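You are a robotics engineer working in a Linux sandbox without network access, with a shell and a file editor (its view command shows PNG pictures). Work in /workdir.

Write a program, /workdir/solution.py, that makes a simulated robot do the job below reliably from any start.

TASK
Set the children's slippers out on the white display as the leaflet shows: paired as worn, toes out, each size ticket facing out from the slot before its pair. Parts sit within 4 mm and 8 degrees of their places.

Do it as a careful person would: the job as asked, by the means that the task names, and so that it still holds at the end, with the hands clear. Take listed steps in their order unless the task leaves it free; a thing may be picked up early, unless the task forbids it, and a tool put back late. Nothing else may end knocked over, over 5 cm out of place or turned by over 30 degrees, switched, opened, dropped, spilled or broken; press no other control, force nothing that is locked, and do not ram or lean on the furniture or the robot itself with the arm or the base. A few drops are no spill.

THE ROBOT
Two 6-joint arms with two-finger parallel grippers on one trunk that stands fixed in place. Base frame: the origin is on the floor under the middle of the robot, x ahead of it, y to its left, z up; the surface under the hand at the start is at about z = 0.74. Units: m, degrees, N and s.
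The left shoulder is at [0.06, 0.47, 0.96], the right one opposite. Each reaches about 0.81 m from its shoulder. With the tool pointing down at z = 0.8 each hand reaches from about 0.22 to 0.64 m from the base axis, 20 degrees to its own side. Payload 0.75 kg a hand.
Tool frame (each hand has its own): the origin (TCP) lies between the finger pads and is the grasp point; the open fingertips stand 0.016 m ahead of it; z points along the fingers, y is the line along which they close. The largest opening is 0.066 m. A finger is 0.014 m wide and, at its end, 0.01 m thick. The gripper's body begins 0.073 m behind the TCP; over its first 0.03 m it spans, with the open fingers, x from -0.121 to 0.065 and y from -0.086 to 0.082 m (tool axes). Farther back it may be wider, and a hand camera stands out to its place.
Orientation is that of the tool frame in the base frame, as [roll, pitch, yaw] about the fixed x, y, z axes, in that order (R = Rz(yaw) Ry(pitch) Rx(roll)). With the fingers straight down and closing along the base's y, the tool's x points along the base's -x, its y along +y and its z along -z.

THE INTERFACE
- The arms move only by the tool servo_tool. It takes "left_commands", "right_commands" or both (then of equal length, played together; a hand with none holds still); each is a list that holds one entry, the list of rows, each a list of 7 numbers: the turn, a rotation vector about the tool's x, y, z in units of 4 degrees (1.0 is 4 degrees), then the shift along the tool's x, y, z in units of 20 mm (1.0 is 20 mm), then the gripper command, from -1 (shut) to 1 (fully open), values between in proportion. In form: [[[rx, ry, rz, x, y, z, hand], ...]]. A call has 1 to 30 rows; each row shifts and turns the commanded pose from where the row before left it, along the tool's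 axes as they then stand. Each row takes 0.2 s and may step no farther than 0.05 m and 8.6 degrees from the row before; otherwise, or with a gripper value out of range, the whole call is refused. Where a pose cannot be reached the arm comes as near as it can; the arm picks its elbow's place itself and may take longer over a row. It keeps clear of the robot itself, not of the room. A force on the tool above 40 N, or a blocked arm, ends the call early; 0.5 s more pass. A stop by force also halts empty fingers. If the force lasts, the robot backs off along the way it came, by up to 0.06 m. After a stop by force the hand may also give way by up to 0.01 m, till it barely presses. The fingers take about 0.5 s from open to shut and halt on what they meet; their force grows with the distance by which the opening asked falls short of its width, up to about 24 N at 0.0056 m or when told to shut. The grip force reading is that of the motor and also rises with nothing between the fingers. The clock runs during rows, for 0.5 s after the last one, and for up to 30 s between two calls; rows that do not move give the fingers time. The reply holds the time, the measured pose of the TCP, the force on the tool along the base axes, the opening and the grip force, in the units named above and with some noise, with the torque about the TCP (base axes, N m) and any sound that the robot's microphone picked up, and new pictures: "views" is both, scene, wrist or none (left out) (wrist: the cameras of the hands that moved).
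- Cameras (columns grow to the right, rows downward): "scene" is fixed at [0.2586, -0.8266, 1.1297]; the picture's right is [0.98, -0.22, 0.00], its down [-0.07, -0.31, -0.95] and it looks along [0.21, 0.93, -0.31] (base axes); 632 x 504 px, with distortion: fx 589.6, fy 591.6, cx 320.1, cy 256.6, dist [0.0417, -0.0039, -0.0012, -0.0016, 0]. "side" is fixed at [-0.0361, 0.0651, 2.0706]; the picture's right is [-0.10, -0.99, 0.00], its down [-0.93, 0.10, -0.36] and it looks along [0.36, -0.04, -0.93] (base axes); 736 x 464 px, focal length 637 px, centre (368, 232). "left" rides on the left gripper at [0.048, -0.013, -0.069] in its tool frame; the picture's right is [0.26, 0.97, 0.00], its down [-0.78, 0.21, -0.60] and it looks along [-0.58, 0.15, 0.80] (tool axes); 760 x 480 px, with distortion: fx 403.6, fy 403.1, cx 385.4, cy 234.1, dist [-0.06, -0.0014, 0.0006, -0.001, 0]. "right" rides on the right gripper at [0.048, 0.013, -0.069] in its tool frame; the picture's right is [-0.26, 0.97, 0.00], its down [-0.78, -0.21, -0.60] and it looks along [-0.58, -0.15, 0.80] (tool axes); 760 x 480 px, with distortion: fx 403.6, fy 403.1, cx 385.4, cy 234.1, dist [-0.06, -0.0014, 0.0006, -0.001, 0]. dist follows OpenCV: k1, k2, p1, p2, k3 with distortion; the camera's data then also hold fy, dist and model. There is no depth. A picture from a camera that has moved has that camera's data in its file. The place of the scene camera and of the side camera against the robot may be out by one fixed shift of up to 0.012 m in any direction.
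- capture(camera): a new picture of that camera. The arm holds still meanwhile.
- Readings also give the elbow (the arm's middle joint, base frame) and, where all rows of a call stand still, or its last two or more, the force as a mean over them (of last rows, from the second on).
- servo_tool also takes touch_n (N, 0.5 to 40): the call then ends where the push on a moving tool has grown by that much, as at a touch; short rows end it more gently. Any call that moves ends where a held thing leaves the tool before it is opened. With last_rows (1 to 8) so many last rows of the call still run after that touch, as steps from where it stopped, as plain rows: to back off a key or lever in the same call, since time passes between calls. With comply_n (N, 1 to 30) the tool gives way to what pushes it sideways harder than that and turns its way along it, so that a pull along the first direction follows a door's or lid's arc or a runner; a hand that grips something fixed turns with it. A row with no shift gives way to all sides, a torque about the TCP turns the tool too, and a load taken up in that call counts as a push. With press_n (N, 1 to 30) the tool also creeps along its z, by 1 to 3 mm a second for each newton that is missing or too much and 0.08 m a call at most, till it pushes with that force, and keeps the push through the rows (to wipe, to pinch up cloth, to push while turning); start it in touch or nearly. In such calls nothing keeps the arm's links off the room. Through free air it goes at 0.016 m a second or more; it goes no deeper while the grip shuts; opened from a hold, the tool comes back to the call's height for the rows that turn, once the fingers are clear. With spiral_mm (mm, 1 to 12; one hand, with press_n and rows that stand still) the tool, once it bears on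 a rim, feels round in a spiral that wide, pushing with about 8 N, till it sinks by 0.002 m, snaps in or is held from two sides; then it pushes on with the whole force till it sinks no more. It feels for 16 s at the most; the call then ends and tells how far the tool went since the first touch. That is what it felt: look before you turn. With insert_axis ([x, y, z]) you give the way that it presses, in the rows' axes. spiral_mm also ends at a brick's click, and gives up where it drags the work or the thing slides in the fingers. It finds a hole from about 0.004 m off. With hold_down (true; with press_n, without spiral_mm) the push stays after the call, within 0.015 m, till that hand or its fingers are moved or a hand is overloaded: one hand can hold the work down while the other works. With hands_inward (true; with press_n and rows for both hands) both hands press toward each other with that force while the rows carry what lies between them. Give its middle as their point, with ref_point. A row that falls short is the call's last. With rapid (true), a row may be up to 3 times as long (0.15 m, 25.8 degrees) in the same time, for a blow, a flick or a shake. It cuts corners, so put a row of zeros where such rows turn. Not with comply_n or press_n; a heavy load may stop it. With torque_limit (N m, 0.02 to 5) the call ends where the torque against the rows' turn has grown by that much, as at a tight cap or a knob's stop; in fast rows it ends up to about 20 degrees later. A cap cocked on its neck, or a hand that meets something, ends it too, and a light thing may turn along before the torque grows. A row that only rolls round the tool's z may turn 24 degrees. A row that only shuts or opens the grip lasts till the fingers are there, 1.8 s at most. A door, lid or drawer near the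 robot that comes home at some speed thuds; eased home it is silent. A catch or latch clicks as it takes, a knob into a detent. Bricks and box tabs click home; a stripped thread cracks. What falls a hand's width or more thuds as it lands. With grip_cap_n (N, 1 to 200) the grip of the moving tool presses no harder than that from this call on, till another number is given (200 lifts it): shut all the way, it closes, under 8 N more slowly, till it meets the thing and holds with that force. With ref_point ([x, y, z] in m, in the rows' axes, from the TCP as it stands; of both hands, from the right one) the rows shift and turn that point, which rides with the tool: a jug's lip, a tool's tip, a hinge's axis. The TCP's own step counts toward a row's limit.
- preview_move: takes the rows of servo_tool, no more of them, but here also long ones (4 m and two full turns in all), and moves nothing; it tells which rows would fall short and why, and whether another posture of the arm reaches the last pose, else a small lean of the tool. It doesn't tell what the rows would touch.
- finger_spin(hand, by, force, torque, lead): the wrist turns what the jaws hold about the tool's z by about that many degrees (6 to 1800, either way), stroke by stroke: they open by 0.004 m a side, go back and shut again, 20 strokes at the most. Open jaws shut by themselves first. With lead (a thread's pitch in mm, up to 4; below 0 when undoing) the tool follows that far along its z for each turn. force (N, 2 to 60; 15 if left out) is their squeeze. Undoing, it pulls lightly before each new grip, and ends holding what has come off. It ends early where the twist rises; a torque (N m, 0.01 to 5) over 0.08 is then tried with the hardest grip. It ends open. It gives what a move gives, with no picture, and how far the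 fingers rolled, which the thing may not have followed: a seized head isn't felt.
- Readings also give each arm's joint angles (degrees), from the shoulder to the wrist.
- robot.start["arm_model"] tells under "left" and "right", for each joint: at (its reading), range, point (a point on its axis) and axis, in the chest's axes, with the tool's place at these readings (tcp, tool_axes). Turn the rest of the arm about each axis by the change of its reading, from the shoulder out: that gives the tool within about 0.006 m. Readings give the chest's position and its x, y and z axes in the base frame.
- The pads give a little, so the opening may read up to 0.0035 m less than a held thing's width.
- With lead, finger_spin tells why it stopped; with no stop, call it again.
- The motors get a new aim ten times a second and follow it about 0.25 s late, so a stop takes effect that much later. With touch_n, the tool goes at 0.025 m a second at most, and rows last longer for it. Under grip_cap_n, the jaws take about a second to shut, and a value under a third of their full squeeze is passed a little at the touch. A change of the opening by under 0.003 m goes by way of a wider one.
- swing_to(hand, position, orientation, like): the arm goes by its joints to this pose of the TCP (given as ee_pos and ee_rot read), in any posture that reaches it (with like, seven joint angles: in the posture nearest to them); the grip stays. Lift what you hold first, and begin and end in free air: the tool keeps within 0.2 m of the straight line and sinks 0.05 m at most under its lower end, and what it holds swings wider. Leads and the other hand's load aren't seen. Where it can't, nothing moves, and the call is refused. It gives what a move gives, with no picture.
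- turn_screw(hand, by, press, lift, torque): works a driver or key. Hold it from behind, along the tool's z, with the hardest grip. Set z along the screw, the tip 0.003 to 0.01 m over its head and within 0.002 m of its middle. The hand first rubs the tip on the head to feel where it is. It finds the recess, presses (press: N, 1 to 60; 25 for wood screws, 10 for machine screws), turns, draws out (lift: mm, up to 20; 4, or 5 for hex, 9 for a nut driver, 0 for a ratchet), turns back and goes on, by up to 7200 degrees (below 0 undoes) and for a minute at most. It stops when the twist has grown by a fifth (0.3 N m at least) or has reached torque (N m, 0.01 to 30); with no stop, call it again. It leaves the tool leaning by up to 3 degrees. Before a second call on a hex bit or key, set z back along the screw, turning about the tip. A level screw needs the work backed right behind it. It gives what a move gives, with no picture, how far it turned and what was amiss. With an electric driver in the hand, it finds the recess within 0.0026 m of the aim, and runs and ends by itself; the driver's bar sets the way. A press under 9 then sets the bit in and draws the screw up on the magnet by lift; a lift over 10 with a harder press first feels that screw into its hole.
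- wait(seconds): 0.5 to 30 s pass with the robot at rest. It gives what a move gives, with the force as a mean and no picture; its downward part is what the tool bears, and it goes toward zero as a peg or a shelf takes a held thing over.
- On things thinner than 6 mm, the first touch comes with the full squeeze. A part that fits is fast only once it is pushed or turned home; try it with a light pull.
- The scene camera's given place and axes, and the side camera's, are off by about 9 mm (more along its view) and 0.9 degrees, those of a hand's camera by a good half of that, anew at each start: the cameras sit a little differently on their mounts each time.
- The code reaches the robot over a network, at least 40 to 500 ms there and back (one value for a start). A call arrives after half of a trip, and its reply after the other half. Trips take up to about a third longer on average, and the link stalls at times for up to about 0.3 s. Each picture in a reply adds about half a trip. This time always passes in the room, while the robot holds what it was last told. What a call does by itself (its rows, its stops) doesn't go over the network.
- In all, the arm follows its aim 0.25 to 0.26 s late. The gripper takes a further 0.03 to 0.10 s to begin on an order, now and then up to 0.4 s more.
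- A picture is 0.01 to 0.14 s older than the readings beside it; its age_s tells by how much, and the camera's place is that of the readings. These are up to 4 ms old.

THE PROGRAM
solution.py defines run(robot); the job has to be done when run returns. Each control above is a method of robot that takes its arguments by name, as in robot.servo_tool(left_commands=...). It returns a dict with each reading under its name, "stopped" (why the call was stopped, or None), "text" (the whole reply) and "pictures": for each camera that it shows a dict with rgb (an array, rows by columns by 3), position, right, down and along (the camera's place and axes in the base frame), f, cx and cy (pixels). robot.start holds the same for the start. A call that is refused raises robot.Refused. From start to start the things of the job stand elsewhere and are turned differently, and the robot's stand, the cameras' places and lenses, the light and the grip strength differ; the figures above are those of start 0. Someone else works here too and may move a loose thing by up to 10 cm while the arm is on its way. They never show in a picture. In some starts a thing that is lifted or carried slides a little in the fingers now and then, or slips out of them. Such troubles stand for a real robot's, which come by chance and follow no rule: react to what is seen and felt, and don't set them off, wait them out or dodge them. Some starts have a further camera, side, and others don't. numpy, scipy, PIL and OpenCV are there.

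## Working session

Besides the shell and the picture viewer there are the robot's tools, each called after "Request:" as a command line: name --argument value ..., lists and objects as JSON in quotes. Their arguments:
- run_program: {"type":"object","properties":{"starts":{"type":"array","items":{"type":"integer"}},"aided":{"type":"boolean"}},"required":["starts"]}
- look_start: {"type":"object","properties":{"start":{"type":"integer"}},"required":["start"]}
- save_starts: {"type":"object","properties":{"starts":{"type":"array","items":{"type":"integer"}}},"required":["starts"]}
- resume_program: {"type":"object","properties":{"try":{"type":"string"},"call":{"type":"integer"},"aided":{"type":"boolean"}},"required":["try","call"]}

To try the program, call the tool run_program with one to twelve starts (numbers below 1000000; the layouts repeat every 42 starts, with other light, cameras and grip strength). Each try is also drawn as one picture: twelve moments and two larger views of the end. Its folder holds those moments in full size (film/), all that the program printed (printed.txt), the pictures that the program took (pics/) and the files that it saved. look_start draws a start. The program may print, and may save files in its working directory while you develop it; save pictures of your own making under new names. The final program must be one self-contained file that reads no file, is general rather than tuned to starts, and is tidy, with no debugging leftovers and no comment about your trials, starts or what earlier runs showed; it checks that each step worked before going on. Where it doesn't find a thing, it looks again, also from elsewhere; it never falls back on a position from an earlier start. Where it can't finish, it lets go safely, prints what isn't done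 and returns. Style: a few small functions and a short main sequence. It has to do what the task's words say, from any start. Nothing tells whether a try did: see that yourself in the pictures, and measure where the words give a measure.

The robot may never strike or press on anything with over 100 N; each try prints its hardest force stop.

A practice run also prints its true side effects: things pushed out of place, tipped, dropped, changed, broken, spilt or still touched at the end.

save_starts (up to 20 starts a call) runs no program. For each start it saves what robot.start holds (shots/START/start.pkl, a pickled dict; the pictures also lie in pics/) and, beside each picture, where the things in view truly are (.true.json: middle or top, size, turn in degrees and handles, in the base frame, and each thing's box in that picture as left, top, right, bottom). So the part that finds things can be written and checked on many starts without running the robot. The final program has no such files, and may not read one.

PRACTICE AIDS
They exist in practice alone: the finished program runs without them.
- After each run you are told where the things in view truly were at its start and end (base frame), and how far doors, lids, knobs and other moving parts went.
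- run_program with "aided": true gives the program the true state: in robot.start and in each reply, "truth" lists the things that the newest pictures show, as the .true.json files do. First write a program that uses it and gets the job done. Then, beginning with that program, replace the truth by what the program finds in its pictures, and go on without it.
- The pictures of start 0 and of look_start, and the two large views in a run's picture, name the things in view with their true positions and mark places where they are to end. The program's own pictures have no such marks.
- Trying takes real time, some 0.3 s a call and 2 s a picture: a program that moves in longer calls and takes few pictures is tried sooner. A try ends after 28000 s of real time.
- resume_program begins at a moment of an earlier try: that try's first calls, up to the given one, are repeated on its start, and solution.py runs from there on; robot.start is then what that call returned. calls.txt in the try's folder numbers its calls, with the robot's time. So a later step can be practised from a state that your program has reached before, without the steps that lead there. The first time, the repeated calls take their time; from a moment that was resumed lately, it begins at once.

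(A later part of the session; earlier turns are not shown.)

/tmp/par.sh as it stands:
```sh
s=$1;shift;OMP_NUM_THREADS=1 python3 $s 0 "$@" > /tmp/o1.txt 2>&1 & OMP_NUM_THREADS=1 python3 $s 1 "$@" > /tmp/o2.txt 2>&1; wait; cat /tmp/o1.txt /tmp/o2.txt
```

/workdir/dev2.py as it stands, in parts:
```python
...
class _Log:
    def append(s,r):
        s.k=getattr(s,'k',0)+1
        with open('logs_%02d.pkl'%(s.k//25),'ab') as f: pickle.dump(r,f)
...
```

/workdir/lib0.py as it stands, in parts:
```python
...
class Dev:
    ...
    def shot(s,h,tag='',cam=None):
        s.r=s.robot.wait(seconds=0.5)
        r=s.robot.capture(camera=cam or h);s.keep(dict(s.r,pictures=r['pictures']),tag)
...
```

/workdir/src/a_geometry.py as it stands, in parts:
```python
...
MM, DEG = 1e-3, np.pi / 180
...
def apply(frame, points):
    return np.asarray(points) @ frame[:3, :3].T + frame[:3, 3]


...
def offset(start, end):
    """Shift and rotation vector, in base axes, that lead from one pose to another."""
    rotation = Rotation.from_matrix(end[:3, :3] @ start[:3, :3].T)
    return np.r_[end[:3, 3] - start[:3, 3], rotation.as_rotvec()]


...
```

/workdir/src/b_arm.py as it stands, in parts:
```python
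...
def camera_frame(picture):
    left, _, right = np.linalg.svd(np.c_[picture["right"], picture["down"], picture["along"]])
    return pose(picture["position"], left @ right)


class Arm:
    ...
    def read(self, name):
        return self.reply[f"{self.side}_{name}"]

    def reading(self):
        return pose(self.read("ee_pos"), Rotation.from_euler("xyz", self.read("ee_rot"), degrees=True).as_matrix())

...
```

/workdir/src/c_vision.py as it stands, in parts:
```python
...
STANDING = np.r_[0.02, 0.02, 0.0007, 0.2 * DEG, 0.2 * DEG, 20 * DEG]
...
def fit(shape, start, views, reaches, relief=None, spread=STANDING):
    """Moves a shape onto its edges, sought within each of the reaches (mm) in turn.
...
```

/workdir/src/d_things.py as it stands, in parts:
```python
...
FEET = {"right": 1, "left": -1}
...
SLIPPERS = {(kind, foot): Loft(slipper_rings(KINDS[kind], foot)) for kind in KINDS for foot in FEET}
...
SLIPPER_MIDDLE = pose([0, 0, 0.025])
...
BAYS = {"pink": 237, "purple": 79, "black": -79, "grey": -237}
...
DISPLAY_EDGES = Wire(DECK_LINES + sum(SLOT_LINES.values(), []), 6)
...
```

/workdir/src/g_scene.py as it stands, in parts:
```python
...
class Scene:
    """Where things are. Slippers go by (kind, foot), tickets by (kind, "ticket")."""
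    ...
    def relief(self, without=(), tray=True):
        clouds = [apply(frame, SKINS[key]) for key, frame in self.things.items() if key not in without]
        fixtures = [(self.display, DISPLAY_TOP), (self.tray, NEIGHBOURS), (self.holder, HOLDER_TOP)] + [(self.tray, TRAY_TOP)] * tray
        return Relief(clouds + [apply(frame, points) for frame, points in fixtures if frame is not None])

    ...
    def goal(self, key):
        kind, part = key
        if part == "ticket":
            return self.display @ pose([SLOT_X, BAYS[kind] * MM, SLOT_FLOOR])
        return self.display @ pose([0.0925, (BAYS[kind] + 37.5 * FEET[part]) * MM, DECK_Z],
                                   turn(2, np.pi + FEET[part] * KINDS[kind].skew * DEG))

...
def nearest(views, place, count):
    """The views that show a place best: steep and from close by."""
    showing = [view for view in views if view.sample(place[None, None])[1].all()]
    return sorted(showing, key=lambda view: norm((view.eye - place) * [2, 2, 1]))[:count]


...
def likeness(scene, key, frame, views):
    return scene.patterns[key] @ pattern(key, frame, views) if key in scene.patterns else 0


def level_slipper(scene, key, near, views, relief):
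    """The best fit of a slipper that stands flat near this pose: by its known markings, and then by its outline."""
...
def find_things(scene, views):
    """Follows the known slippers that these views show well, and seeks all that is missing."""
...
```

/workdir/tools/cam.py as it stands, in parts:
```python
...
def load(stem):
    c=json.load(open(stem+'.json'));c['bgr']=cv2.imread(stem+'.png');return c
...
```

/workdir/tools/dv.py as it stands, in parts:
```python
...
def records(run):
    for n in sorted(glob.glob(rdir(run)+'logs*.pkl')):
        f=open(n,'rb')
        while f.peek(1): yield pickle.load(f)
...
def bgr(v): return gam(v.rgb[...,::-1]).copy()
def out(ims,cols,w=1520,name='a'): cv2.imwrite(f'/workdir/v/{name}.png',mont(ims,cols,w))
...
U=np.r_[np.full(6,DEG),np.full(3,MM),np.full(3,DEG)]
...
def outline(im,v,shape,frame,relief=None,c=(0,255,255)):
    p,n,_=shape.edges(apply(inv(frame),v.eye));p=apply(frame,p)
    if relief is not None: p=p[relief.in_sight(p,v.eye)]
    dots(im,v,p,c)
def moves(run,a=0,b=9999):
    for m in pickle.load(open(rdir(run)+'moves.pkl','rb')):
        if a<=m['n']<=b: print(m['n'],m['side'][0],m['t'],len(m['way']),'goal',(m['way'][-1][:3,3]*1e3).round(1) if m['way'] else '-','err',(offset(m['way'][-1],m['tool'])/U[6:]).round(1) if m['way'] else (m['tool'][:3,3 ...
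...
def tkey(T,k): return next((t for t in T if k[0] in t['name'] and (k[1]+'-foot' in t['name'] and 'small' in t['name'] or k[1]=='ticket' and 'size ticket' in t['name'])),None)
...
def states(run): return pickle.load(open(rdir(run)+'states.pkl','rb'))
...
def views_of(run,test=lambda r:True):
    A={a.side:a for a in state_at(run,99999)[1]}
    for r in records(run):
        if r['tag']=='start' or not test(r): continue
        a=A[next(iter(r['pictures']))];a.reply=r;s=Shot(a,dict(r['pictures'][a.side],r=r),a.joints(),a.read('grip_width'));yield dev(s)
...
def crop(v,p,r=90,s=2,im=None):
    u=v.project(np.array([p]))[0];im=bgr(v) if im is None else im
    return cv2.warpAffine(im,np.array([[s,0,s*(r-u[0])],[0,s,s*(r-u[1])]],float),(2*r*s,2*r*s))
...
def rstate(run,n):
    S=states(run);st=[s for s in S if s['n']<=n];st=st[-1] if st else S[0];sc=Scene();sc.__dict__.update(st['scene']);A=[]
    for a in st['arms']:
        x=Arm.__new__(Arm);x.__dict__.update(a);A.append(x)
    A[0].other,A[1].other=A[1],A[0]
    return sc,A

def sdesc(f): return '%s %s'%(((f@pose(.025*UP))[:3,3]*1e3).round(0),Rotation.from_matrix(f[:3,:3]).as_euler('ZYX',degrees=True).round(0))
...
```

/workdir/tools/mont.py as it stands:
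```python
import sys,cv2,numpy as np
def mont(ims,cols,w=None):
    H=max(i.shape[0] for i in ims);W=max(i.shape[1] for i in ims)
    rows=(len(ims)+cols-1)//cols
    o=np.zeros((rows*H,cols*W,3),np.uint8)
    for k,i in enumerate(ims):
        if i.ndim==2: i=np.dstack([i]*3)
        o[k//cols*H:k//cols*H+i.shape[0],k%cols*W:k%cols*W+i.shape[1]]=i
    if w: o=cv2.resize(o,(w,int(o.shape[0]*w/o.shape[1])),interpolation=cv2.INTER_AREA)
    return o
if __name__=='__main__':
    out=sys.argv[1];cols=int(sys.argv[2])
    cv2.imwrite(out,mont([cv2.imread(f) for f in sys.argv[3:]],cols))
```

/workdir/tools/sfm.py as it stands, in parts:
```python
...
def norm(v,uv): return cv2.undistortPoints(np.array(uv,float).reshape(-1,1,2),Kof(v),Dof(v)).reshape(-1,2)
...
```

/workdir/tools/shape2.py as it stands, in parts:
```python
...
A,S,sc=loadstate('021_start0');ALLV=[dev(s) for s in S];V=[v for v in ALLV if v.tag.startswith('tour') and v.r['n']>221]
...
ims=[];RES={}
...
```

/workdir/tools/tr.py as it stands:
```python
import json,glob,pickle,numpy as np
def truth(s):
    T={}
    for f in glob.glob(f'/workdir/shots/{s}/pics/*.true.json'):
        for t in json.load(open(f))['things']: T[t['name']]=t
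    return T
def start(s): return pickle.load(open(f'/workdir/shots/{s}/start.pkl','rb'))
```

```bash
cd /workdir; sed -n '/^408 /,/^690 /p' runs/031_start58/notes.txt | grep -v gauge | cut -c1-130; python3 - <<'E'
exec(open('/workdir/tools/dv.py').read())
last=None
for r in records('031_start58'):
    t=tkey(r.get('truth') or [],('grey','right'))
    if t and r.get('n',0)>400 and (t['centre'],t['yaw'])!=last: last=(t['centre'],t['yaw']);print(r['n'],r['tag'],r['key'],last)
run='031_start62';key=('grey','right');ims=[]
for a,b in ((283,289),(350,357),(357,366)):
    V=list(views_of(run,lambda r:a<r['n']<=b and r['tag']=='inspect'));sc,A=rstate(run,V[0].r['n']-1);f0=sc.things[key];rel=sc.relief([key]);g=sc.goal(key)
    for vs in [V]+[[v] for v in V]:
        f=level_slipper(sc,key,f0,vs,rel);print(a,[v.side for v in vs],'%.2f'%f.support,'like %.2f'%likeness(sc,key,f.frame,vs),(offset(g,f.frame)/U[6:]).round(1))
    f=level_slipper(sc,key,f0,V,rel)
    for v in V:
        im=bgr(v);outline(im,v,SLIPPERS[key],f.frame);ims.append(crop(v,(f.frame@SLIPPER_MIDDLE)[:3,3],200,1,im))
out(ims,3,1300,'gr62')
E
```

```text
408 848   seen grR change [-2.1, 0.8, 0.1, 0.0, -0.0, -0.2] ERR [-2.1, 0.8, 0.1, 0.0, -0.0, -0.2] True
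411 853   seen grL change [4.7, -1.1, 0.0, 0.0, 0.0, -0.8]
411 853 carry grL right 12/-6 [ 0.373 -0.315  0.741] -> [ 0.603 -0.2    0.765]
430 886   seen grR change [0.1, 0.1, -0.0, 0.0, -0.0, 0.4] ERR [-1.9, 0.9, 0.1, 0.0, -0.0, 0.2] True
436 894   seen grL change [0.2, 1.3, 0.0, 0.0, -0.0, 0.5] ERR [0.2, 1.3, 0.0, 0.0, -0.0, 0.5] True
442 908   seen puT change [0.1, -0.7, -0.6, -0.0, 0.1, 0.3]
442 908 carry puT right -35/0 [ 0.673 -0.351  0.742] -> [0.471 0.001 0.74 ]
469 969   seen puT change [0.7, -1.1, -0.3, 0.1, 0.1, 0.2]
469 969 carry puT left -30/0 [ 0.472 -0.     0.74 ] -> [0.502 0.153 0.741]
497 1009   seen puT change [0.9, -0.1, -0.0, -0.0, 0.1, 1.0] ERR [0.9, -0.1, -0.0, -0.0, 0.1, 1.0] True
506 1036   seen grT change [-2.5, -1.2, -0.1, -0.0, 0.1, -1.0]
506 1036 carry grT right -30/0 [ 0.7   -0.331  0.741] -> [ 0.503 -0.163  0.74 ]
531 1077   seen grT change [0.0, -0.4, 0.4, -0.0, 0.0, -0.3] ERR [0.0, -0.4, 0.4, -0.0, 0.0, -0.3] True
537 1095   seen piT change [-0.6, -0.4, 0.3, -0.1, 0.1, -0.4]
537 1095 carry piT right -40/0 [ 0.73  -0.311  0.741] -> [0.472 0.021 0.74 ]
568 1159   seen piT change [-0.2, 3.4, -0.3, 0.3, 3.0, 0.2]
568 1159 carry piT left -25/0 [0.472 0.025 0.74 ] -> [0.501 0.311 0.741]
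595 1199   seen piT change [0.5, 0.4, 0.2, -0.0, 0.1, 0.2] ERR [0.5, 0.4, 0.2, -0.0, 0.1, 0.2] True
604 1226   seen blT change [-2.4, -1.2, 0.8, 0.2, -0.1, 0.2]
604 1226 carry blT right -50/0 [ 0.757 -0.291  0.741] -> [ 0.502 -0.005  0.741]
640 1304   seen blT change [0.8, -0.5, 0.2, -0.0, 0.1, -0.4] ERR [0.8, -0.5, 0.2, -0.0, 0.1, -0.4] True
648 1325   seen piR change [-0.4, 0.3, 0.1, 0.0, -0.0, 0.2] ERR [-1.9, 1.0, -0.0, 0.0, 0.0, -0.2] True
654 1333   seen piL change [-0.1, 0.4, 0.0, -0.0, -0.0, -0.0] ERR [-1.9, 1.0, 0.0, 0.0, 0.0, 0.6] True
660 1341   seen puR change [-0.1, 0.2, -0.1, 0.0, -0.0, 0.3] ERR [0.9, 0.4, -0.3, 0.0, -0.0, 0.2] True
666 1348   seen puL change [-0.3, 0.2, 0.0, 0.0, -0.0, -0.3] ERR [0.9, 1.4, -0.2, -0.0, -0.0, -0.1] True
672 1356   seen blR change [-0.1, 0.0, -0.1, 0.0, 0.0, -0.0] ERR [0.2, 1.6, -0.2, 0.0, -0.0, 1.2] True
679 1374   seen blL change [0.3, 0.4, -0.1, -0.0, 0.0, 0.2] ERR [-0.2, 1.6, -0.3, 0.0, -0.0, 0.7] True
685 1382   seen grR change [0.7, 1.9, 0.0, -0.0, 0.0, -2.1] ERR [-1.2, 2.8, 0.1, -0.0, 0.0, -1.9] False
691 1390   seen grL change [-0.1, 0.0, 0.0, 0.0, 0.0, 0.2] ERR [0.1, 1.4, 0.1, 0.0, -0.0, 0.7] True
698 1406   seen piT change [-0.2, -0.1, 0.2, 0.0, -0.1, -0.2] ERR [0.4, 0.3, 0.5, 0.0, -0.0, 0.0] True
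704 1415   seen puT change [-0.8, 0.3, -0.0, 0.1, 2.7, -1.1] ERR [0.0, 0.2, -0.1, 0.1, 2.8, -0.1] True
714 1447   seen blT change [0.4, 0.2, -0.6, 0.0, -0.2, 0.7] ERR [1.2, -0.3, -0.4, 0.0, -0.1, 0.3] True
721 1464   seen grT change [0.1, -0.0, -0.0, -0.0, -0.0, 0.1] ERR [0.2, -0.4, 0.4, -0.1, -0.0, -0.2] True
724 1473   seen grR change [-0.3, 0.1, -0.1, 0.0, -0.0, 0.5] ERR [-1.5, 2.8, 0.0, -0.0, 0.0, -1.4] False
724 1473 carry grR right 34/6 [ 0.601 -0.122  0.765] -> [ 0.602 -0.125  0.765]
745 1510   seen blL change [-0.4, -0.4, 0.1, 0.0, -0.0, -0.1] ERR [-0.6, 1.2, -0.2, 0.0, -0.0, 0.6] True
751 1518   seen grR change [0.8, -1.9, 0.0, 0.0, 0.0, 0.1] ERR [0.8, -1.9, 0.0, 0.0, 0.0, 0.1] True
757 1525   seen grL change [0.3, -0.3, 0.0, -0.0, 0.0, -0.5] ERR [0.4, 1.0, 0.1, 0.0, 0.0, 0.2] True
402 inspect ('black', 'left') ([0.603, -0.123, 0.799], -92.0)
528 inspect ('grey', 'ticket') ([0.604, -0.121, 0.799], -94.0)
742 inspect ('black', 'left') ([0.606, -0.125, 0.799], -92.0)
283 ['right', 'right'] 0.89 like 0.73 [ 1.5 -0.1  0.  -0.  -0.   0. ]
283 ['right'] 0.90 like 0.86 [ 2.5  0.4 -0.  -0.  -0.   0.1]
283 ['right'] 1.01 like 0.89 [-0.  -1.5  0.1 -0.  -0.   0.3]
350 ['right', 'right'] 0.76 like 0.56 [ 3.9  0.9 -0.1  0.   0.  -0. ]
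350 ['right'] 0.89 like 0.80 [ 4.3  1.5  0.  -0.   0.   0.9]
350 ['right'] 1.00 like 0.91 [-0.2 -1.6  0.1  0.  -0.   0.2]
357 ['right', 'right', 'right'] 0.95 like 0.92 [-0.1 -1.6 -0.1 -0.   0.   0.3]
357 ['right'] 0.73 like 0.46 [-0.8 -1.7  0.1  0.   0.  -0.6]
357 ['right'] 0.91 like 0.89 [-0.1 -1.8 -0.  -0.  -0.  -0.2]
357 ['right'] 0.92 like 0.91 [-0.1 -1.8 -0.1  0.  -0.   0.5]
```

View /workdir/v/gr62.png

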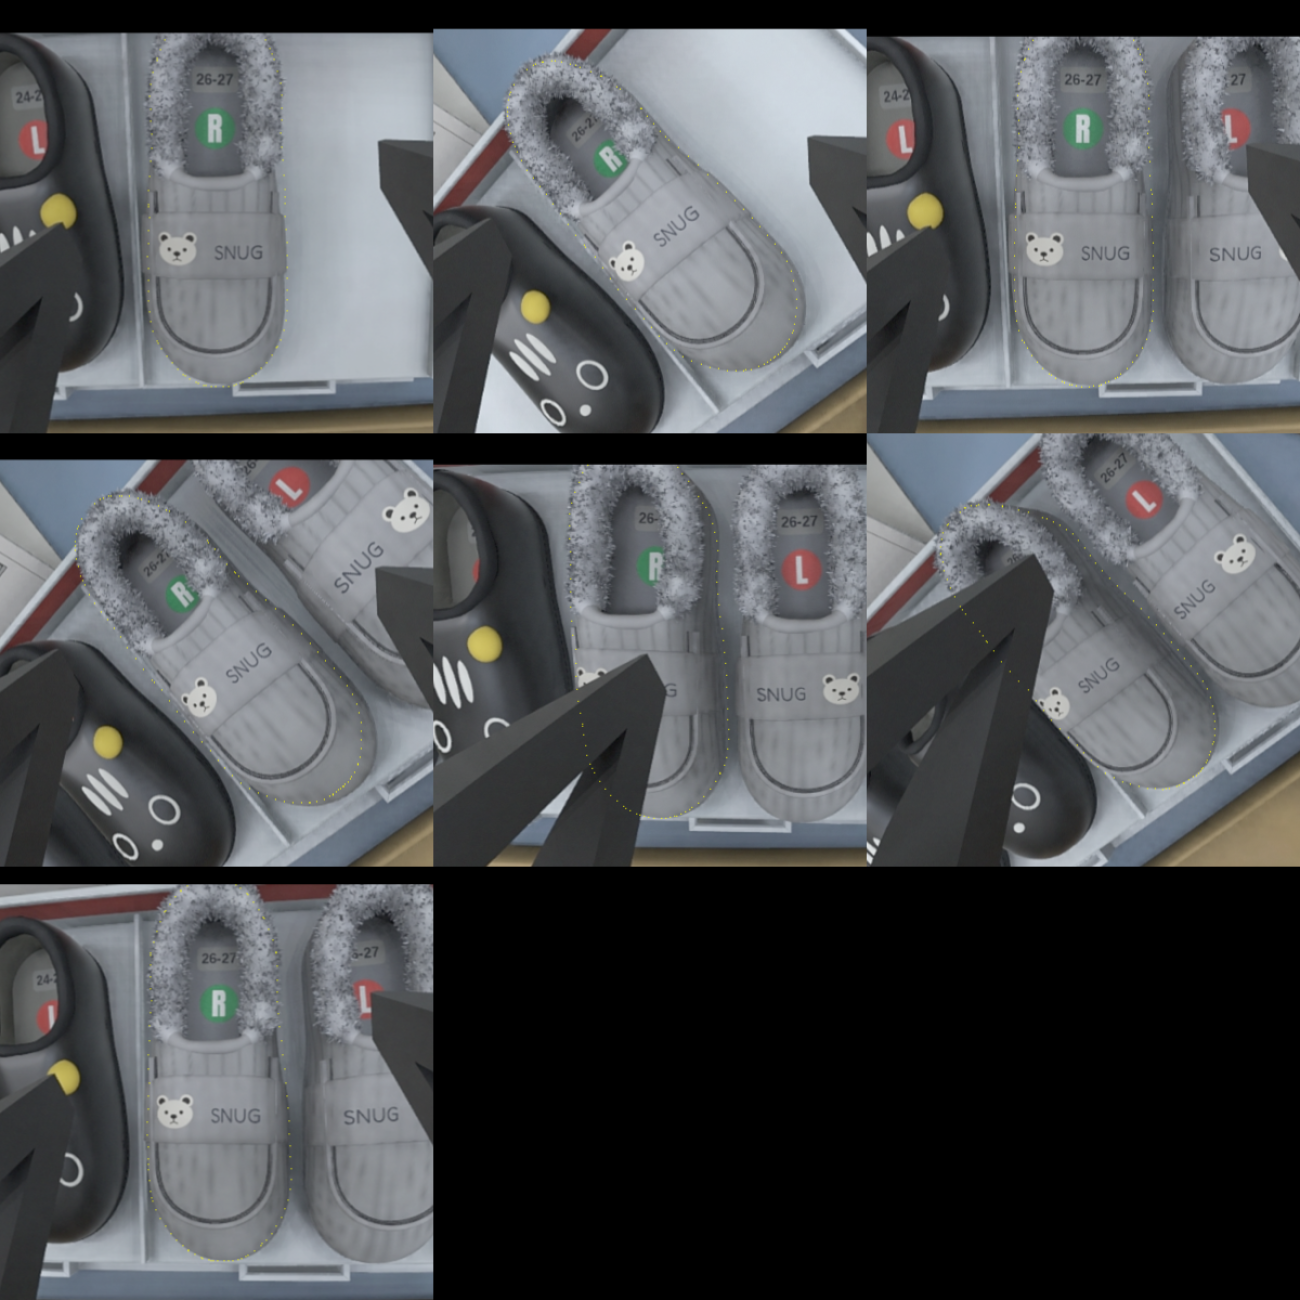

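```bash
cd /workdir; python3 - <<'E'
exec(open('/workdir/tools/dv.py').read())
run='031_start62';key=('grey','right')
for v in views_of(run,lambda r:283<r['n']<=366 and r['tag']=='inspect' and r['key'][0]=='grey'):
    a=v.shot.arm;sc,A=rstate(run,v.r['n']-1)
    given=camera_frame(v.shot.picture);d=offset(a.reading()@a.lens_mount,given)/U[6:]
    f=fit(DISPLAY_EDGES,sc.display,[v],(6,4,2.5,1.5),sc.relief(),STANDING*[1,1,1,1,1,.05]);c=sc.goal(key)[:3,3]
    print(v.r['n'],v.side,(v.shot.joints/DEG).round(0),'age',v.shot.picture.get('age_s'),'moved',d.round(1),'disp %.2f'%f.support,((apply(f.frame@inv(sc.display),c)-c)*1e3).round(1))
moves(run,283,289);moves(run,350,357)
E
```

```text
286 right [  41.   59.   24.  -16.   74. -152.] age 0.042 moved [-0.5  0.1 -0.1 -0.  -0.1 -0. ] disp 0.85 [2.5 1.3 0.4]
289 right [ 46.  46.  54. -33.  62. -91.] age 0.038 moved [ 0.3 -0.   0.2 -0.1 -0.1 -0.1] disp 0.84 [ 0.1 -0.8  0.3]
335 right [21. 26. 89. 13. 89.  2.] age 0.048 moved [-0.2  0.2 -0.  -0.1  0.1  0. ] disp 0.72 [ 0.1 -1.8 -0. ]
354 right [  41.   61.   21.  -16.   75. -153.] age 0.045 moved [ 0.2 -0.4  0.2 -0.  -0.   0. ] disp 0.52 [3.9 1.9 0.1]
357 right [ 46.  46.  53. -33.  62. -92.] age 0.022 moved [ 0.3 -0.3  0.2 -0.  -0.1 -0. ] disp 0.78 [-0.2 -1.1  0.2]
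360 right [  35.   40.   59.  -15.   55. -154.] age 0.031 moved [ 0.2 -0.1  0.1 -0.  -0.1 -0. ] disp 0.75 [-0.1 -1.6  0. ]
363 right [  40.   44.   55.  -29.   68. -105.] age 0.017 moved [ 0.1 -0.2  0.2 -0.  -0.1  0. ] disp 0.80 [-0.1 -1.8  0.1]
366 right [  42.   43.   59.  -24.   48. -138.] age 0.024 moved [ 0.5 -0.   0.1 -0.  -0.   0. ] disp 0.69 [ 0.1 -1.2  0.1]
284 r 566.1 5 goal [589.9 -78.6 919.8] err [ 1.5 -1.1  3.   0.2  0.  -0.3] lead [0. 0. 0. 0. 0. 0.] F [-9.5, -8.4, -1.2] 0.0659 
285 r 567.1 0 goal - err [591.7 -80.1 922.6] lead [0. 0. 0. 0. 0. 0.] F [0.1, -0.6, 0.9] 0.0659 
287 r 569.8 9 goal [558.  -97.1 911.5] err [ 1.8 -1.   2.6 -0.   0.  -0.2] lead [0. 0. 0. 0. 0. 0.] F [10.5, 10.3, -0.2] 0.0659 
288 r 570.9 0 goal - err [559.5 -98.  914.1] lead [0. 0. 0. 0. 0. 0.] F [9.8, 9.8, -1.7] 0.0659 
350 r 699.9 0 goal - err [ 605.2 -156.6  817. ] lead [ 0.2 -0.8  1.8  0.2 -2.1 -0.1] F [3.2, 1.2, 0.4] 0.0662 
351 r 701.5 5 goal [ 606.  -162.3  878.5] err [ 1.3  2.2  1.3  0.7 -0.7  0.1] lead [ 0.2 -0.8  1.8  0.2 -2.1 -0.1] F [1.6, 1.8, -3.6] 0.0662 
352 r 707.5 26 goal [591.4 -78.8 919.8] err [ 0.5 -0.9  0.8 -0.   0.6 -0. ] lead [0. 0. 0. 0. 0. 0.] F [-8.5, -7.5, -2.0] 0.0662 
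353 r 708.5 0 goal - err [592.4 -79.3 922.8] lead [0. 0. 0. 0. 0. 0.] F [-8.4, -6.9, -0.2] 0.0662 
355 r 711.3 9 goal [559.5 -97.2 911.6] err [ 2.8 -1.5  3.5  0.3  0.1 -0.2] lead [0. 0. 0. 0. 0. 0.] F [9.7, 10.0, -1.5] 0.0662 
356 r 712.3 0 goal - err [562.3 -98.6 915.3] lead [0. 0. 0. 0. 0. 0.] F [6.9, 6.9, -1.8] 0.0662 
```

```bash
cd /workdir; cat > /tmp/a1.py <<'E'
exec(open('/workdir/tools/dv.py').read())
runs=[d.split('/')[-2] for r in ('029','031') for d in sorted(glob.glob(f'/workdir/runs/{r}_*/'))][int(sys.argv[1])::2];R=[]
for run in runs:
    ST=states(run);groups={}
    for v in views_of(run,lambda r:r['tag']=='inspect' and r['key'] in SLIPPERS):
        n0=max(s['n'] for s in ST if s['n']<v.r['n']);key=v.r['key'];t=tkey(v.r['truth'] or [],key)
        st=[s for s in ST if s['n']==n0][-1];sc=Scene();sc.__dict__.update(st['scene'])
        if key not in sc.things or t is None or t['tilt']>1: continue
        g=sc.goal(key);f0=sc.things[key]
        if norm(offset(g,f0)[:3])>.008: continue
        fx=.513 if sc.display[0,3]<.538 else .563;fy=round((sc.display[1,3]-.025)/.05)*.05+.025
        te=(np.array(t['centre'][:2])-[fx+.0925,fy+(BAYS[key[0]]+37.5*FEET[key[1]])*MM])*1e3
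        if norm(te)>8: continue
        f=level_slipper(sc,key,f0,[v],sc.relief([key]));c=g[:3,3]
        d=fit(DISPLAY_EDGES,sc.display,[v],(6,4,2.5,1.5),sc.relief(),STANDING*[.2,.2,.1,1,1,.02])
        R.append(dict(run=run,n=v.r['n'],n0=n0,key=key,q=v.shot.joints/DEG,te=te,raw=offset(g,f.frame)[:2]*1e3,disp=(apply(d.frame@inv(sc.display),c)-c)[:2]*1e3,sup=d.support,fs=f.support,side=v.side))
pickle.dump(R,open(f'/tmp/anch{sys.argv[1]}.pkl','wb'))
E
time bash /tmp/par.sh /tmp/a1.py; cat > /tmp/a2.py <<'E'
import pickle,numpy as np
np.set_printoptions(precision=2,suppress=True,linewidth=160)
R=sum((pickle.load(open(f'/tmp/anch{i}.pkl','rb')) for i in (0,1)),[])
raw=np.array([r['raw']-r['te'] for r in R]);an=raw-np.array([r['disp'] for r in R]);el=np.array([r['q'][2] for r in R]);sup=np.array([r['sup'] for r in R])
def st(e): n=np.linalg.norm(e,axis=1);return 'n%d mean %s sd %s p95 %.2f max %.2f'%(len(e),e.mean(0),e.std(0),np.percentile(n,95),n.max())
print('raw',st(raw));print('anch',st(an));print('support pct',np.percentile(sup,[0,5,25,50]))
for a,b in ((0,30),(30,38),(38,50),(50,200)):
    m=(el>=a)&(el<b)
    if m.any(): print(a,b,'raw',st(raw[m]),'| anch',st(an[m]))
for k in ('pink','purple','black','grey'):
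    for f in ('left','right'):
        m=np.array([r['key']==(k,f) for r in R]);print(k,f,'raw',st(raw[m]),'| anch',st(an[m]))
for i in np.argsort(-np.linalg.norm(an,axis=1))[:8]: r=R[i];print(r['run'],r['n'],r['key'],'el %.0f'%el[i],raw[i],an[i],'%.2f %.2f'%(r['sup'],r['fs']))
E
python3 /tmp/a2.py
```

```text
raw n702 mean [ 0.4  -0.07] sd [0.72 0.62] p95 1.64 max 9.49
anch n702 mean [ 0.61 -0.07] sd [0.62 0.53] p95 1.66 max 8.58
support pct [0.44 0.57 0.78 0.87]
0 30 raw n54 mean [1.19 0.04] sd [1.21 0.92] p95 2.65 max 9.49 | anch n54 mean [ 0.93 -0.03] sd [1.13 0.39] p95 1.56 max 8.58
30 38 raw n128 mean [ 0.63 -0.05] sd [0.61 0.54] p95 1.79 max 2.21 | anch n128 mean [ 0.72 -0.07] sd [0.57 0.42] p95 1.71 max 2.90
38 50 raw n162 mean [ 0.37 -0.08] sd [0.72 0.51] p95 1.60 max 3.32 | anch n162 mean [ 0.54 -0.03] sd [0.59 0.52] p95 1.70 max 3.16
50 200 raw n358 mean [ 0.22 -0.1 ] sd [0.53 0.64] p95 1.48 max 2.02 | anch n358 mean [ 0.56 -0.09] sd [0.5  0.59] p95 1.60 max 2.62
pink left raw n87 mean [ 0.26 -0.52] sd [0.38 0.47] p95 1.30 max 1.89 | anch n87 mean [ 0.6  -0.78] sd [0.3  0.28] p95 1.41 max 1.46
pink right raw n56 mean [0.39 0.75] sd [0.66 0.51] p95 1.68 max 2.02 | anch n56 mean [0.74 0.34] sd [0.6  0.42] p95 1.85 max 2.02
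purple left raw n130 mean [ 0.33 -0.04] sd [0.5  0.47] p95 1.31 max 2.40 | anch n130 mean [ 0.48 -0.17] sd [0.42 0.37] p95 1.23 max 1.41
purple right raw n94 mean [0.03 0.06] sd [0.49 0.43] p95 1.03 max 1.58 | anch n94 mean [ 0.32 -0.12] sd [0.52 0.31] p95 1.15 max 2.26
black left raw n107 mean [ 0.8  -0.14] sd [0.95 0.7 ] p95 1.84 max 9.49 | anch n107 mean [ 0.87 -0.12] sd [0.88 0.38] p95 1.69 max 8.58
black right raw n90 mean [0.73 0.04] sd [0.85 0.48] p95 2.21 max 3.32 | anch n90 mean [0.76 0.04] sd [0.77 0.44] p95 2.45 max 3.16
grey left raw n54 mean [ 0.07 -0.08] sd [0.64 0.54] p95 1.53 max 2.02 | anch n54 mean [0.55 0.68] sd [0.57 0.52] p95 1.86 max 2.62
grey right raw n84 mean [ 0.43 -0.38] sd [0.71 0.65] p95 1.50 max 5.19 | anch n84 mean [0.61 0.06] sd [0.43 0.48] p95 1.54 max 1.80
031_start62 325 ('black', 'left') el 18 [7.88 5.3 ] [8.54 0.84] 0.48 1.08
029_start36 327 ('black', 'right') el 50 [3.31 0.3 ] [2.98 1.05] 0.86 1.06
029_start41 667 ('black', 'right') el 38 [1.04 1.04] [2.76 0.89] 0.58 0.91
029_start36 515 ('black', 'right') el 50 [2.92 0.06] [2.67 0.79] 0.86 1.07
029_start36 453 ('black', 'right') el 49 [ 3.21 -0.39] [2.68 0.35] 0.88 1.07
031_start52 413 ('grey', 'left') el 52 [ 1.98 -0.38] [2.6  0.35] 0.83 0.80
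029_start36 564 ('black', 'right') el 49 [2.97 0.11] [2.43 0.77] 0.89 1.07
029_start6 666 ('black', 'right') el 38 [ 1.27 -0.79] [ 2.31 -0.23] 0.67 0.96
real	2m21.496s
user	4m2.315s
sys	0m10.956s
```

```bash
cd /workdir; cat >> /tmp/a2.py <<'E'
print()
for a in range(16,44,3):
    m=(el>=a)&(el<a+3)
    if m.any(): print(a,st(raw[m]))
print()
import collections
for run in sorted({r['run'] for r in R}):
    o=[]
    for k in ('pink','purple','black','grey'):
        for f in ('right','left'):
            m=np.array([r['key']==(k,f) and r['run']==run and r['q'][2]>27 for r in R])
            o.append('%4.1f,%4.1f'%tuple(raw[m].mean(0)) if m.any() else '    -    ')
    print(run[4:].ljust(8),' | '.join(o))
for r,e in zip(R,raw):
    if r['run']=='029_start36' and r['key'][0]=='black': print(r['n'],r['key'][1],r['side'],r['q'].round(0),r['te'],e,r['disp'])
E
python3 /tmp/a2.py | tail -n +25; python3 -c "
import pickle;s=pickle.load(open('/workdir/shots/0/start.pkl','rb'));print([(j['at'],j['range']) for j in s['arm_model']['right']['joints']] if 'joints' in s['arm_model']['right'] else s['arm_model']['right'])" | cut -c1-600
```

```text
16 n2 mean [4.64 2.69] sd [3.24 2.61] p95 9.09 max 9.49
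19 n4 mean [2.1  0.44] sd [1.56 0.92] p95 4.61 max 5.19
22 n8 mean [1.23 0.  ] sd [0.8  0.47] p95 2.75 max 3.11
25 n20 mean [ 1.18 -0.16] sd [0.53 0.62] p95 2.16 max 2.40
28 n32 mean [ 0.66 -0.1 ] sd [0.51 0.36] p95 1.46 max 2.10
31 n49 mean [0.53 0.05] sd [0.56 0.52] p95 1.51 max 1.66
34 n57 mean [ 0.68 -0.15] sd [0.68 0.57] p95 1.91 max 2.21
37 n41 mean [0.46 0.02] sd [0.6  0.54] p95 1.49 max 1.89
40 n27 mean [ 0.18 -0.06] sd [0.63 0.61] p95 1.44 max 1.84
43 n49 mean [ 0.23 -0.11] sd [0.44 0.53] p95 1.08 max 1.60

start12  -0.2, 0.6 | -0.0,-0.9 | -0.4,-0.1 |  0.4, 0.0 |  1.1, 0.3 |  1.4, 0.1 |  0.3,-0.2 | -0.3, 0.2
start29   0.9, 0.7 |  0.4,-0.9 |  0.3,-0.1 |  0.3, 0.1 |  0.3, 0.2 |  0.2,-0.1 |     -     |     -    
start36  -0.4, 1.3 |  0.1,-0.4 |  0.1, 0.8 |  0.4, 0.4 |  1.6, 0.1 |  1.3,-0.7 |  0.4,-0.9 | -0.3,-0.1
start41   0.5, 1.0 |  0.1,-0.2 |  0.7, 0.5 | -0.2,-0.3 |  0.5, 0.8 |  0.7, 0.2 |  0.4, 0.5 |  0.3, 0.6
start5    1.3,-0.3 | -0.1,-1.2 | -0.1,-0.4 | -0.4,-0.2 |  0.5,-0.2 |  0.6,-0.1 |  0.3,-1.3 |  0.4, 0.1
start6    0.2, 0.9 |  0.6, 0.2 |  0.2, 0.3 |  0.5,-0.5 |  1.2,-0.7 |  0.3,-0.8 |  0.4,-0.1 | -0.3, 0.0
start46   1.1, 1.0 |  0.4,-1.2 | -0.2,-0.5 |  1.0,-0.8 |  0.2,-0.1 |  0.6,-0.1 | -0.0, 0.2 |  0.1,-0.5
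start50  -0.3, 0.7 |  0.4,-0.3 | -0.1, 0.5 |  0.4, 0.2 |  1.0,-0.6 |  1.0,-0.2 |  0.2,-0.9 | -0.6, 0.1
start51   0.9, 0.2 |  0.6,-0.0 | -0.3, 0.3 |  0.1, 0.2 |  0.0,-0.5 | -0.4,-0.2 | -0.2,-0.2 |  0.5,-0.5
start52   0.8, 0.6 |  0.4,-0.9 |  0.5,-0.3 | -0.1,-0.4 | -0.1, 0.0 |  0.9,-0.5 |  0.7,-0.7 |  0.9,-0.3
start55   0.6, 1.0 |  0.3,-0.3 |  0.1,-0.3 |  0.3, 0.1 | -0.1, 0.8 |  0.2, 0.5 |  0.4, 0.3 |  0.5, 0.9
start56  -0.3, 1.1 |  0.5,-0.6 |  0.7, 0.1 |  0.5, 0.0 |  0.5,-0.1 |  0.7, 0.2 |  0.4,-0.4 |  0.2, 0.2
start58  -0.2, 0.3 | -0.3,-0.9 | -0.7,-0.2 |  0.7,-0.3 |  0.7, 0.2 |  0.6,-0.2 |  0.5,-0.8 | -0.6,-0.3
start62   0.4, 1.4 |  0.2,-0.1 | -0.6,-0.1 |  0.5, 0.5 | -0.4, 0.5 |  0.7,-0.4 |  0.6,-0.8 |  0.4,-1.2
298 right left [ -36.   57.   33.   -2.   52. -157.] [-1.5 -2.5] [ 1.04 -0.06] [0.25 0.42]
302 right right [  49.   54.   49.  -49.   37. -106.] [-1.5 -2.5] [ 2.18 -0.28] [ 0.36 -0.67]
307 right left [-44.  50.  52.  34.  41. 132.] [-1.5 -2.5] [0.17 0.01] [0.07 0.74]
323 right left [ -36.   58.   32.   -2.   53. -157.] [ 0.5 -1.5] [1.44 0.82] [0.2  0.57]
327 right right [  49.   54.   50.  -50.   36. -106.] [ 0.5 -1.5] [3.31 0.3 ] [ 0.33 -0.75]
367 right left [-43.  50.  51.  34.  42. 131.] [ 0.5 -1.5] [1.22 0.42] [0.24 0.42]
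373 right right [  45.   59.   34.  -23.   41. -156.] [ 0.5 -1.5] [ 2.01 -0.28] [ 0.12 -0.86]
376 left right [  43.   48.   56.  -37.   38. -129.] [-0.5  3.5] [ 1.75 -0.79] [ 0.32 -0.56]
381 left left [-46.  63.  27.  22.  47. 156.] [-0.5  3.5] [1.87 0.03] [0.28 0.44]
386 left right [  43.   48.   55.  -36.   39. -129.] [-0.5  3.5] [ 1.65 -0.76] [-0.01 -0.75]
403 right left [-43.  50.  51.  34.  42. 131.] [ 0.5 -1.5] [1.13 0.27] [0.3  0.47]
409 right right [  45.   59.   35.  -23.   41. -155.] [ 0.5 -1.5] [ 2.2  -0.13] [ 0.25 -0.75]
412 left right [  43.   48.   57.  -37.   38. -128.] [-0.5  2.5] [ 1.2  -1.03] [ 0.09 -1.04]
417 left left [-46.  62.  28.  22.  46. 156.] [-0.5  2.5] [ 1.35 -0.05] [0.05 0.73]
449 right left [ -36.   58.   30.   -2.   54. -158.] [ 1.5 -4.5] [ 1.56 -0.04] [0.23 0.64]
453 right right [  49.   55.   49.  -49.   36. -106.] [ 1.5 -4.5] [ 3.21 -0.39] [ 0.54 -0.74]
458 right left [-44.  52.  47.  34.  45. 130.] [ 1.5 -4.5] [ 1.16 -0.32] [0.2  0.52]
486 left right [  43.   48.   56.  -37.   38. -128.] [-0.5  2.5] [ 1.02 -1.19] [-0.04 -0.81]
492 left left [-45.  60.  31.  22.  45. 156.] [-0.5  2.5] [1.59 0.08] [0.43 0.51]
511 right left [ -36.   56.   34.   -2.   52. -157.] [ 1.5 -2.5] [0.7  0.38] [-0.18  0.52]
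515 right right [  49.   54.   50.  -50.   36. -105.] [ 1.5 -2.5] [2.92 0.06] [ 0.25 -0.73]
518 left right [  43.   48.   55.  -37.   39. -128.] [-0.5  2.5] [ 0.6  -0.92] [ 0.08 -0.77]
524 left left [-45.  61.  30.  22.  45. 156.] [-0.5  2.5] [ 1.28 -0.1 ] [0.12 0.39]
527 right left [-43.  50.  51.  34.  42. 132.] [ 1.5 -2.5] [0.52 0.06] [-0.08  0.62]
560 right left [ -36.   58.   31.   -3.   54. -157.] [ 1.5 -2.5] [1.23 0.76] [0.24 0.73]
564 right right [  49.   54.   49.  -49.   37. -106.] [ 1.5 -2.5] [2.97 0.11] [ 0.54 -0.66]
605 left right [ 32.  61.  27.  15.  58. 130.] [-0.5  2.5] [ 1.41 -0.84] [-0.05 -0.52]
609 left left [-49.  55.  46.  46.  39. 110.] [-0.5  2.5] [ 1.14 -0.97] [0.32 0.53]
651 right left [-43.  50.  51.  34.  42. 132.] [ 1.5 -2.5] [0.68 0.07] [0.1  0.45]
904 right left [-43.  51.  51.  34.  42. 132.] [ 1.5 -2.5] [ 0.56 -0.12] [-0.02  0.28]
910 right right [  45.   58.   37.  -24.   40. -154.] [ 1.5 -2.5] [ 2.15 -0.5 ] [ 0.49 -0.89]
913 left right [  43.   48.   56.  -37.   38. -128.] [-0.5  2.5] [ 1.03 -0.99] [ 0.21 -1.13]
919 left left [-46.  63.  28.  22.  46. 156.] [-0.5  2.5] [ 1.33 -0.5 ] [0.25 0.2 ]
967 right left [-43.  51.  50.  34.  42. 132.] [ 1.5 -2.5] [0.7  0.34] [0.14 0.51]
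{'at': [52.79, 19.95, 0.0, 73.14, -0.03, 87.77, 52.56], 'range': [[-175.0, 175.0], [-104.0, 70.0], [0.0, 0.0], [2.0, 178.0], [-175.0, 175.0], [-105.0, 126.0], [-175.0, 175.0]], 'point': [[0.06, -0.47, -0.0481], [0.06, -0.47, 0.0], [0.06, -0.47, 0.0], [0.1557, -0.3439, 0.2617], [0.2765, -0.1848, 0.2509], [0.3369, -0.1053, 0.2455], [0.336, -0.1066, 0.1408]], 'axis': [[0.0, 0.0, 1.0], [-0.7965, 0.6047, 0.0], [0.0, 0.0, 0.0], [-0.7965, 0.6047, 0.0], [0.6038, 0.7953, -0.0539], [-0.7965, 0.6047, -0.0006], [-0.0086, -0.0124, -0.9999]], 'slides': [False, False, False, False, False, False, False], 'tcp
```

```bash
cd /workdir; cat > /tmp/f1.py <<'E'
exec(open('/workdir/tools/dv.py').read())
run='031_start58';key=('pink','left');V=list(views_of(run,lambda r:193<r['n']<=206 and r['tag']=='look_for'));sc,A=rstate(run,193)
print(sdesc(sc.lost[key]),sdesc(sc.things[('pink','right')]))
_a=accept
def accept(scene,views,fits):
    if fits and fits[0][1]==key: print([(round(float(f.support),2),sdesc(f.frame),round(float(likeness(scene,key,f.frame,nearest(views,f.frame[:3,3],5))),2)) for f,_ in sorted(fits,key=lambda e:-e[0].support)[:5]])
    _a(scene,views,fits)
find_things(sc,V);f=sc.things.get(key);ims=[]
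for v in V:
    im=bgr(v)
    if f is not None: outline(im,v,SLIPPERS[key],f)
    ims.append(im)
out(ims,2,1300,'false58')
E
python3 /tmp/f1.py
```

```text
[544. 176. 852.] [-148.    2.    2.] [391. 265. 766.] [175.  -1.   0.]
[(0.63, '[413. 244. 805.] [-151.  -34.   -5.]', -0.04), (0.61, '[420. 258. 810.] [162. -46. -15.]', 0.09), (0.6, '[413. 249. 802.] [ 39.  42. -12.]', -0.02), (0.59, '[403. 261. 798.] [176. -31.  -2.]', 0.04), (0.59, '[404. 245. 799.] [-174.  -28.  -31.]', 0.0)]
```

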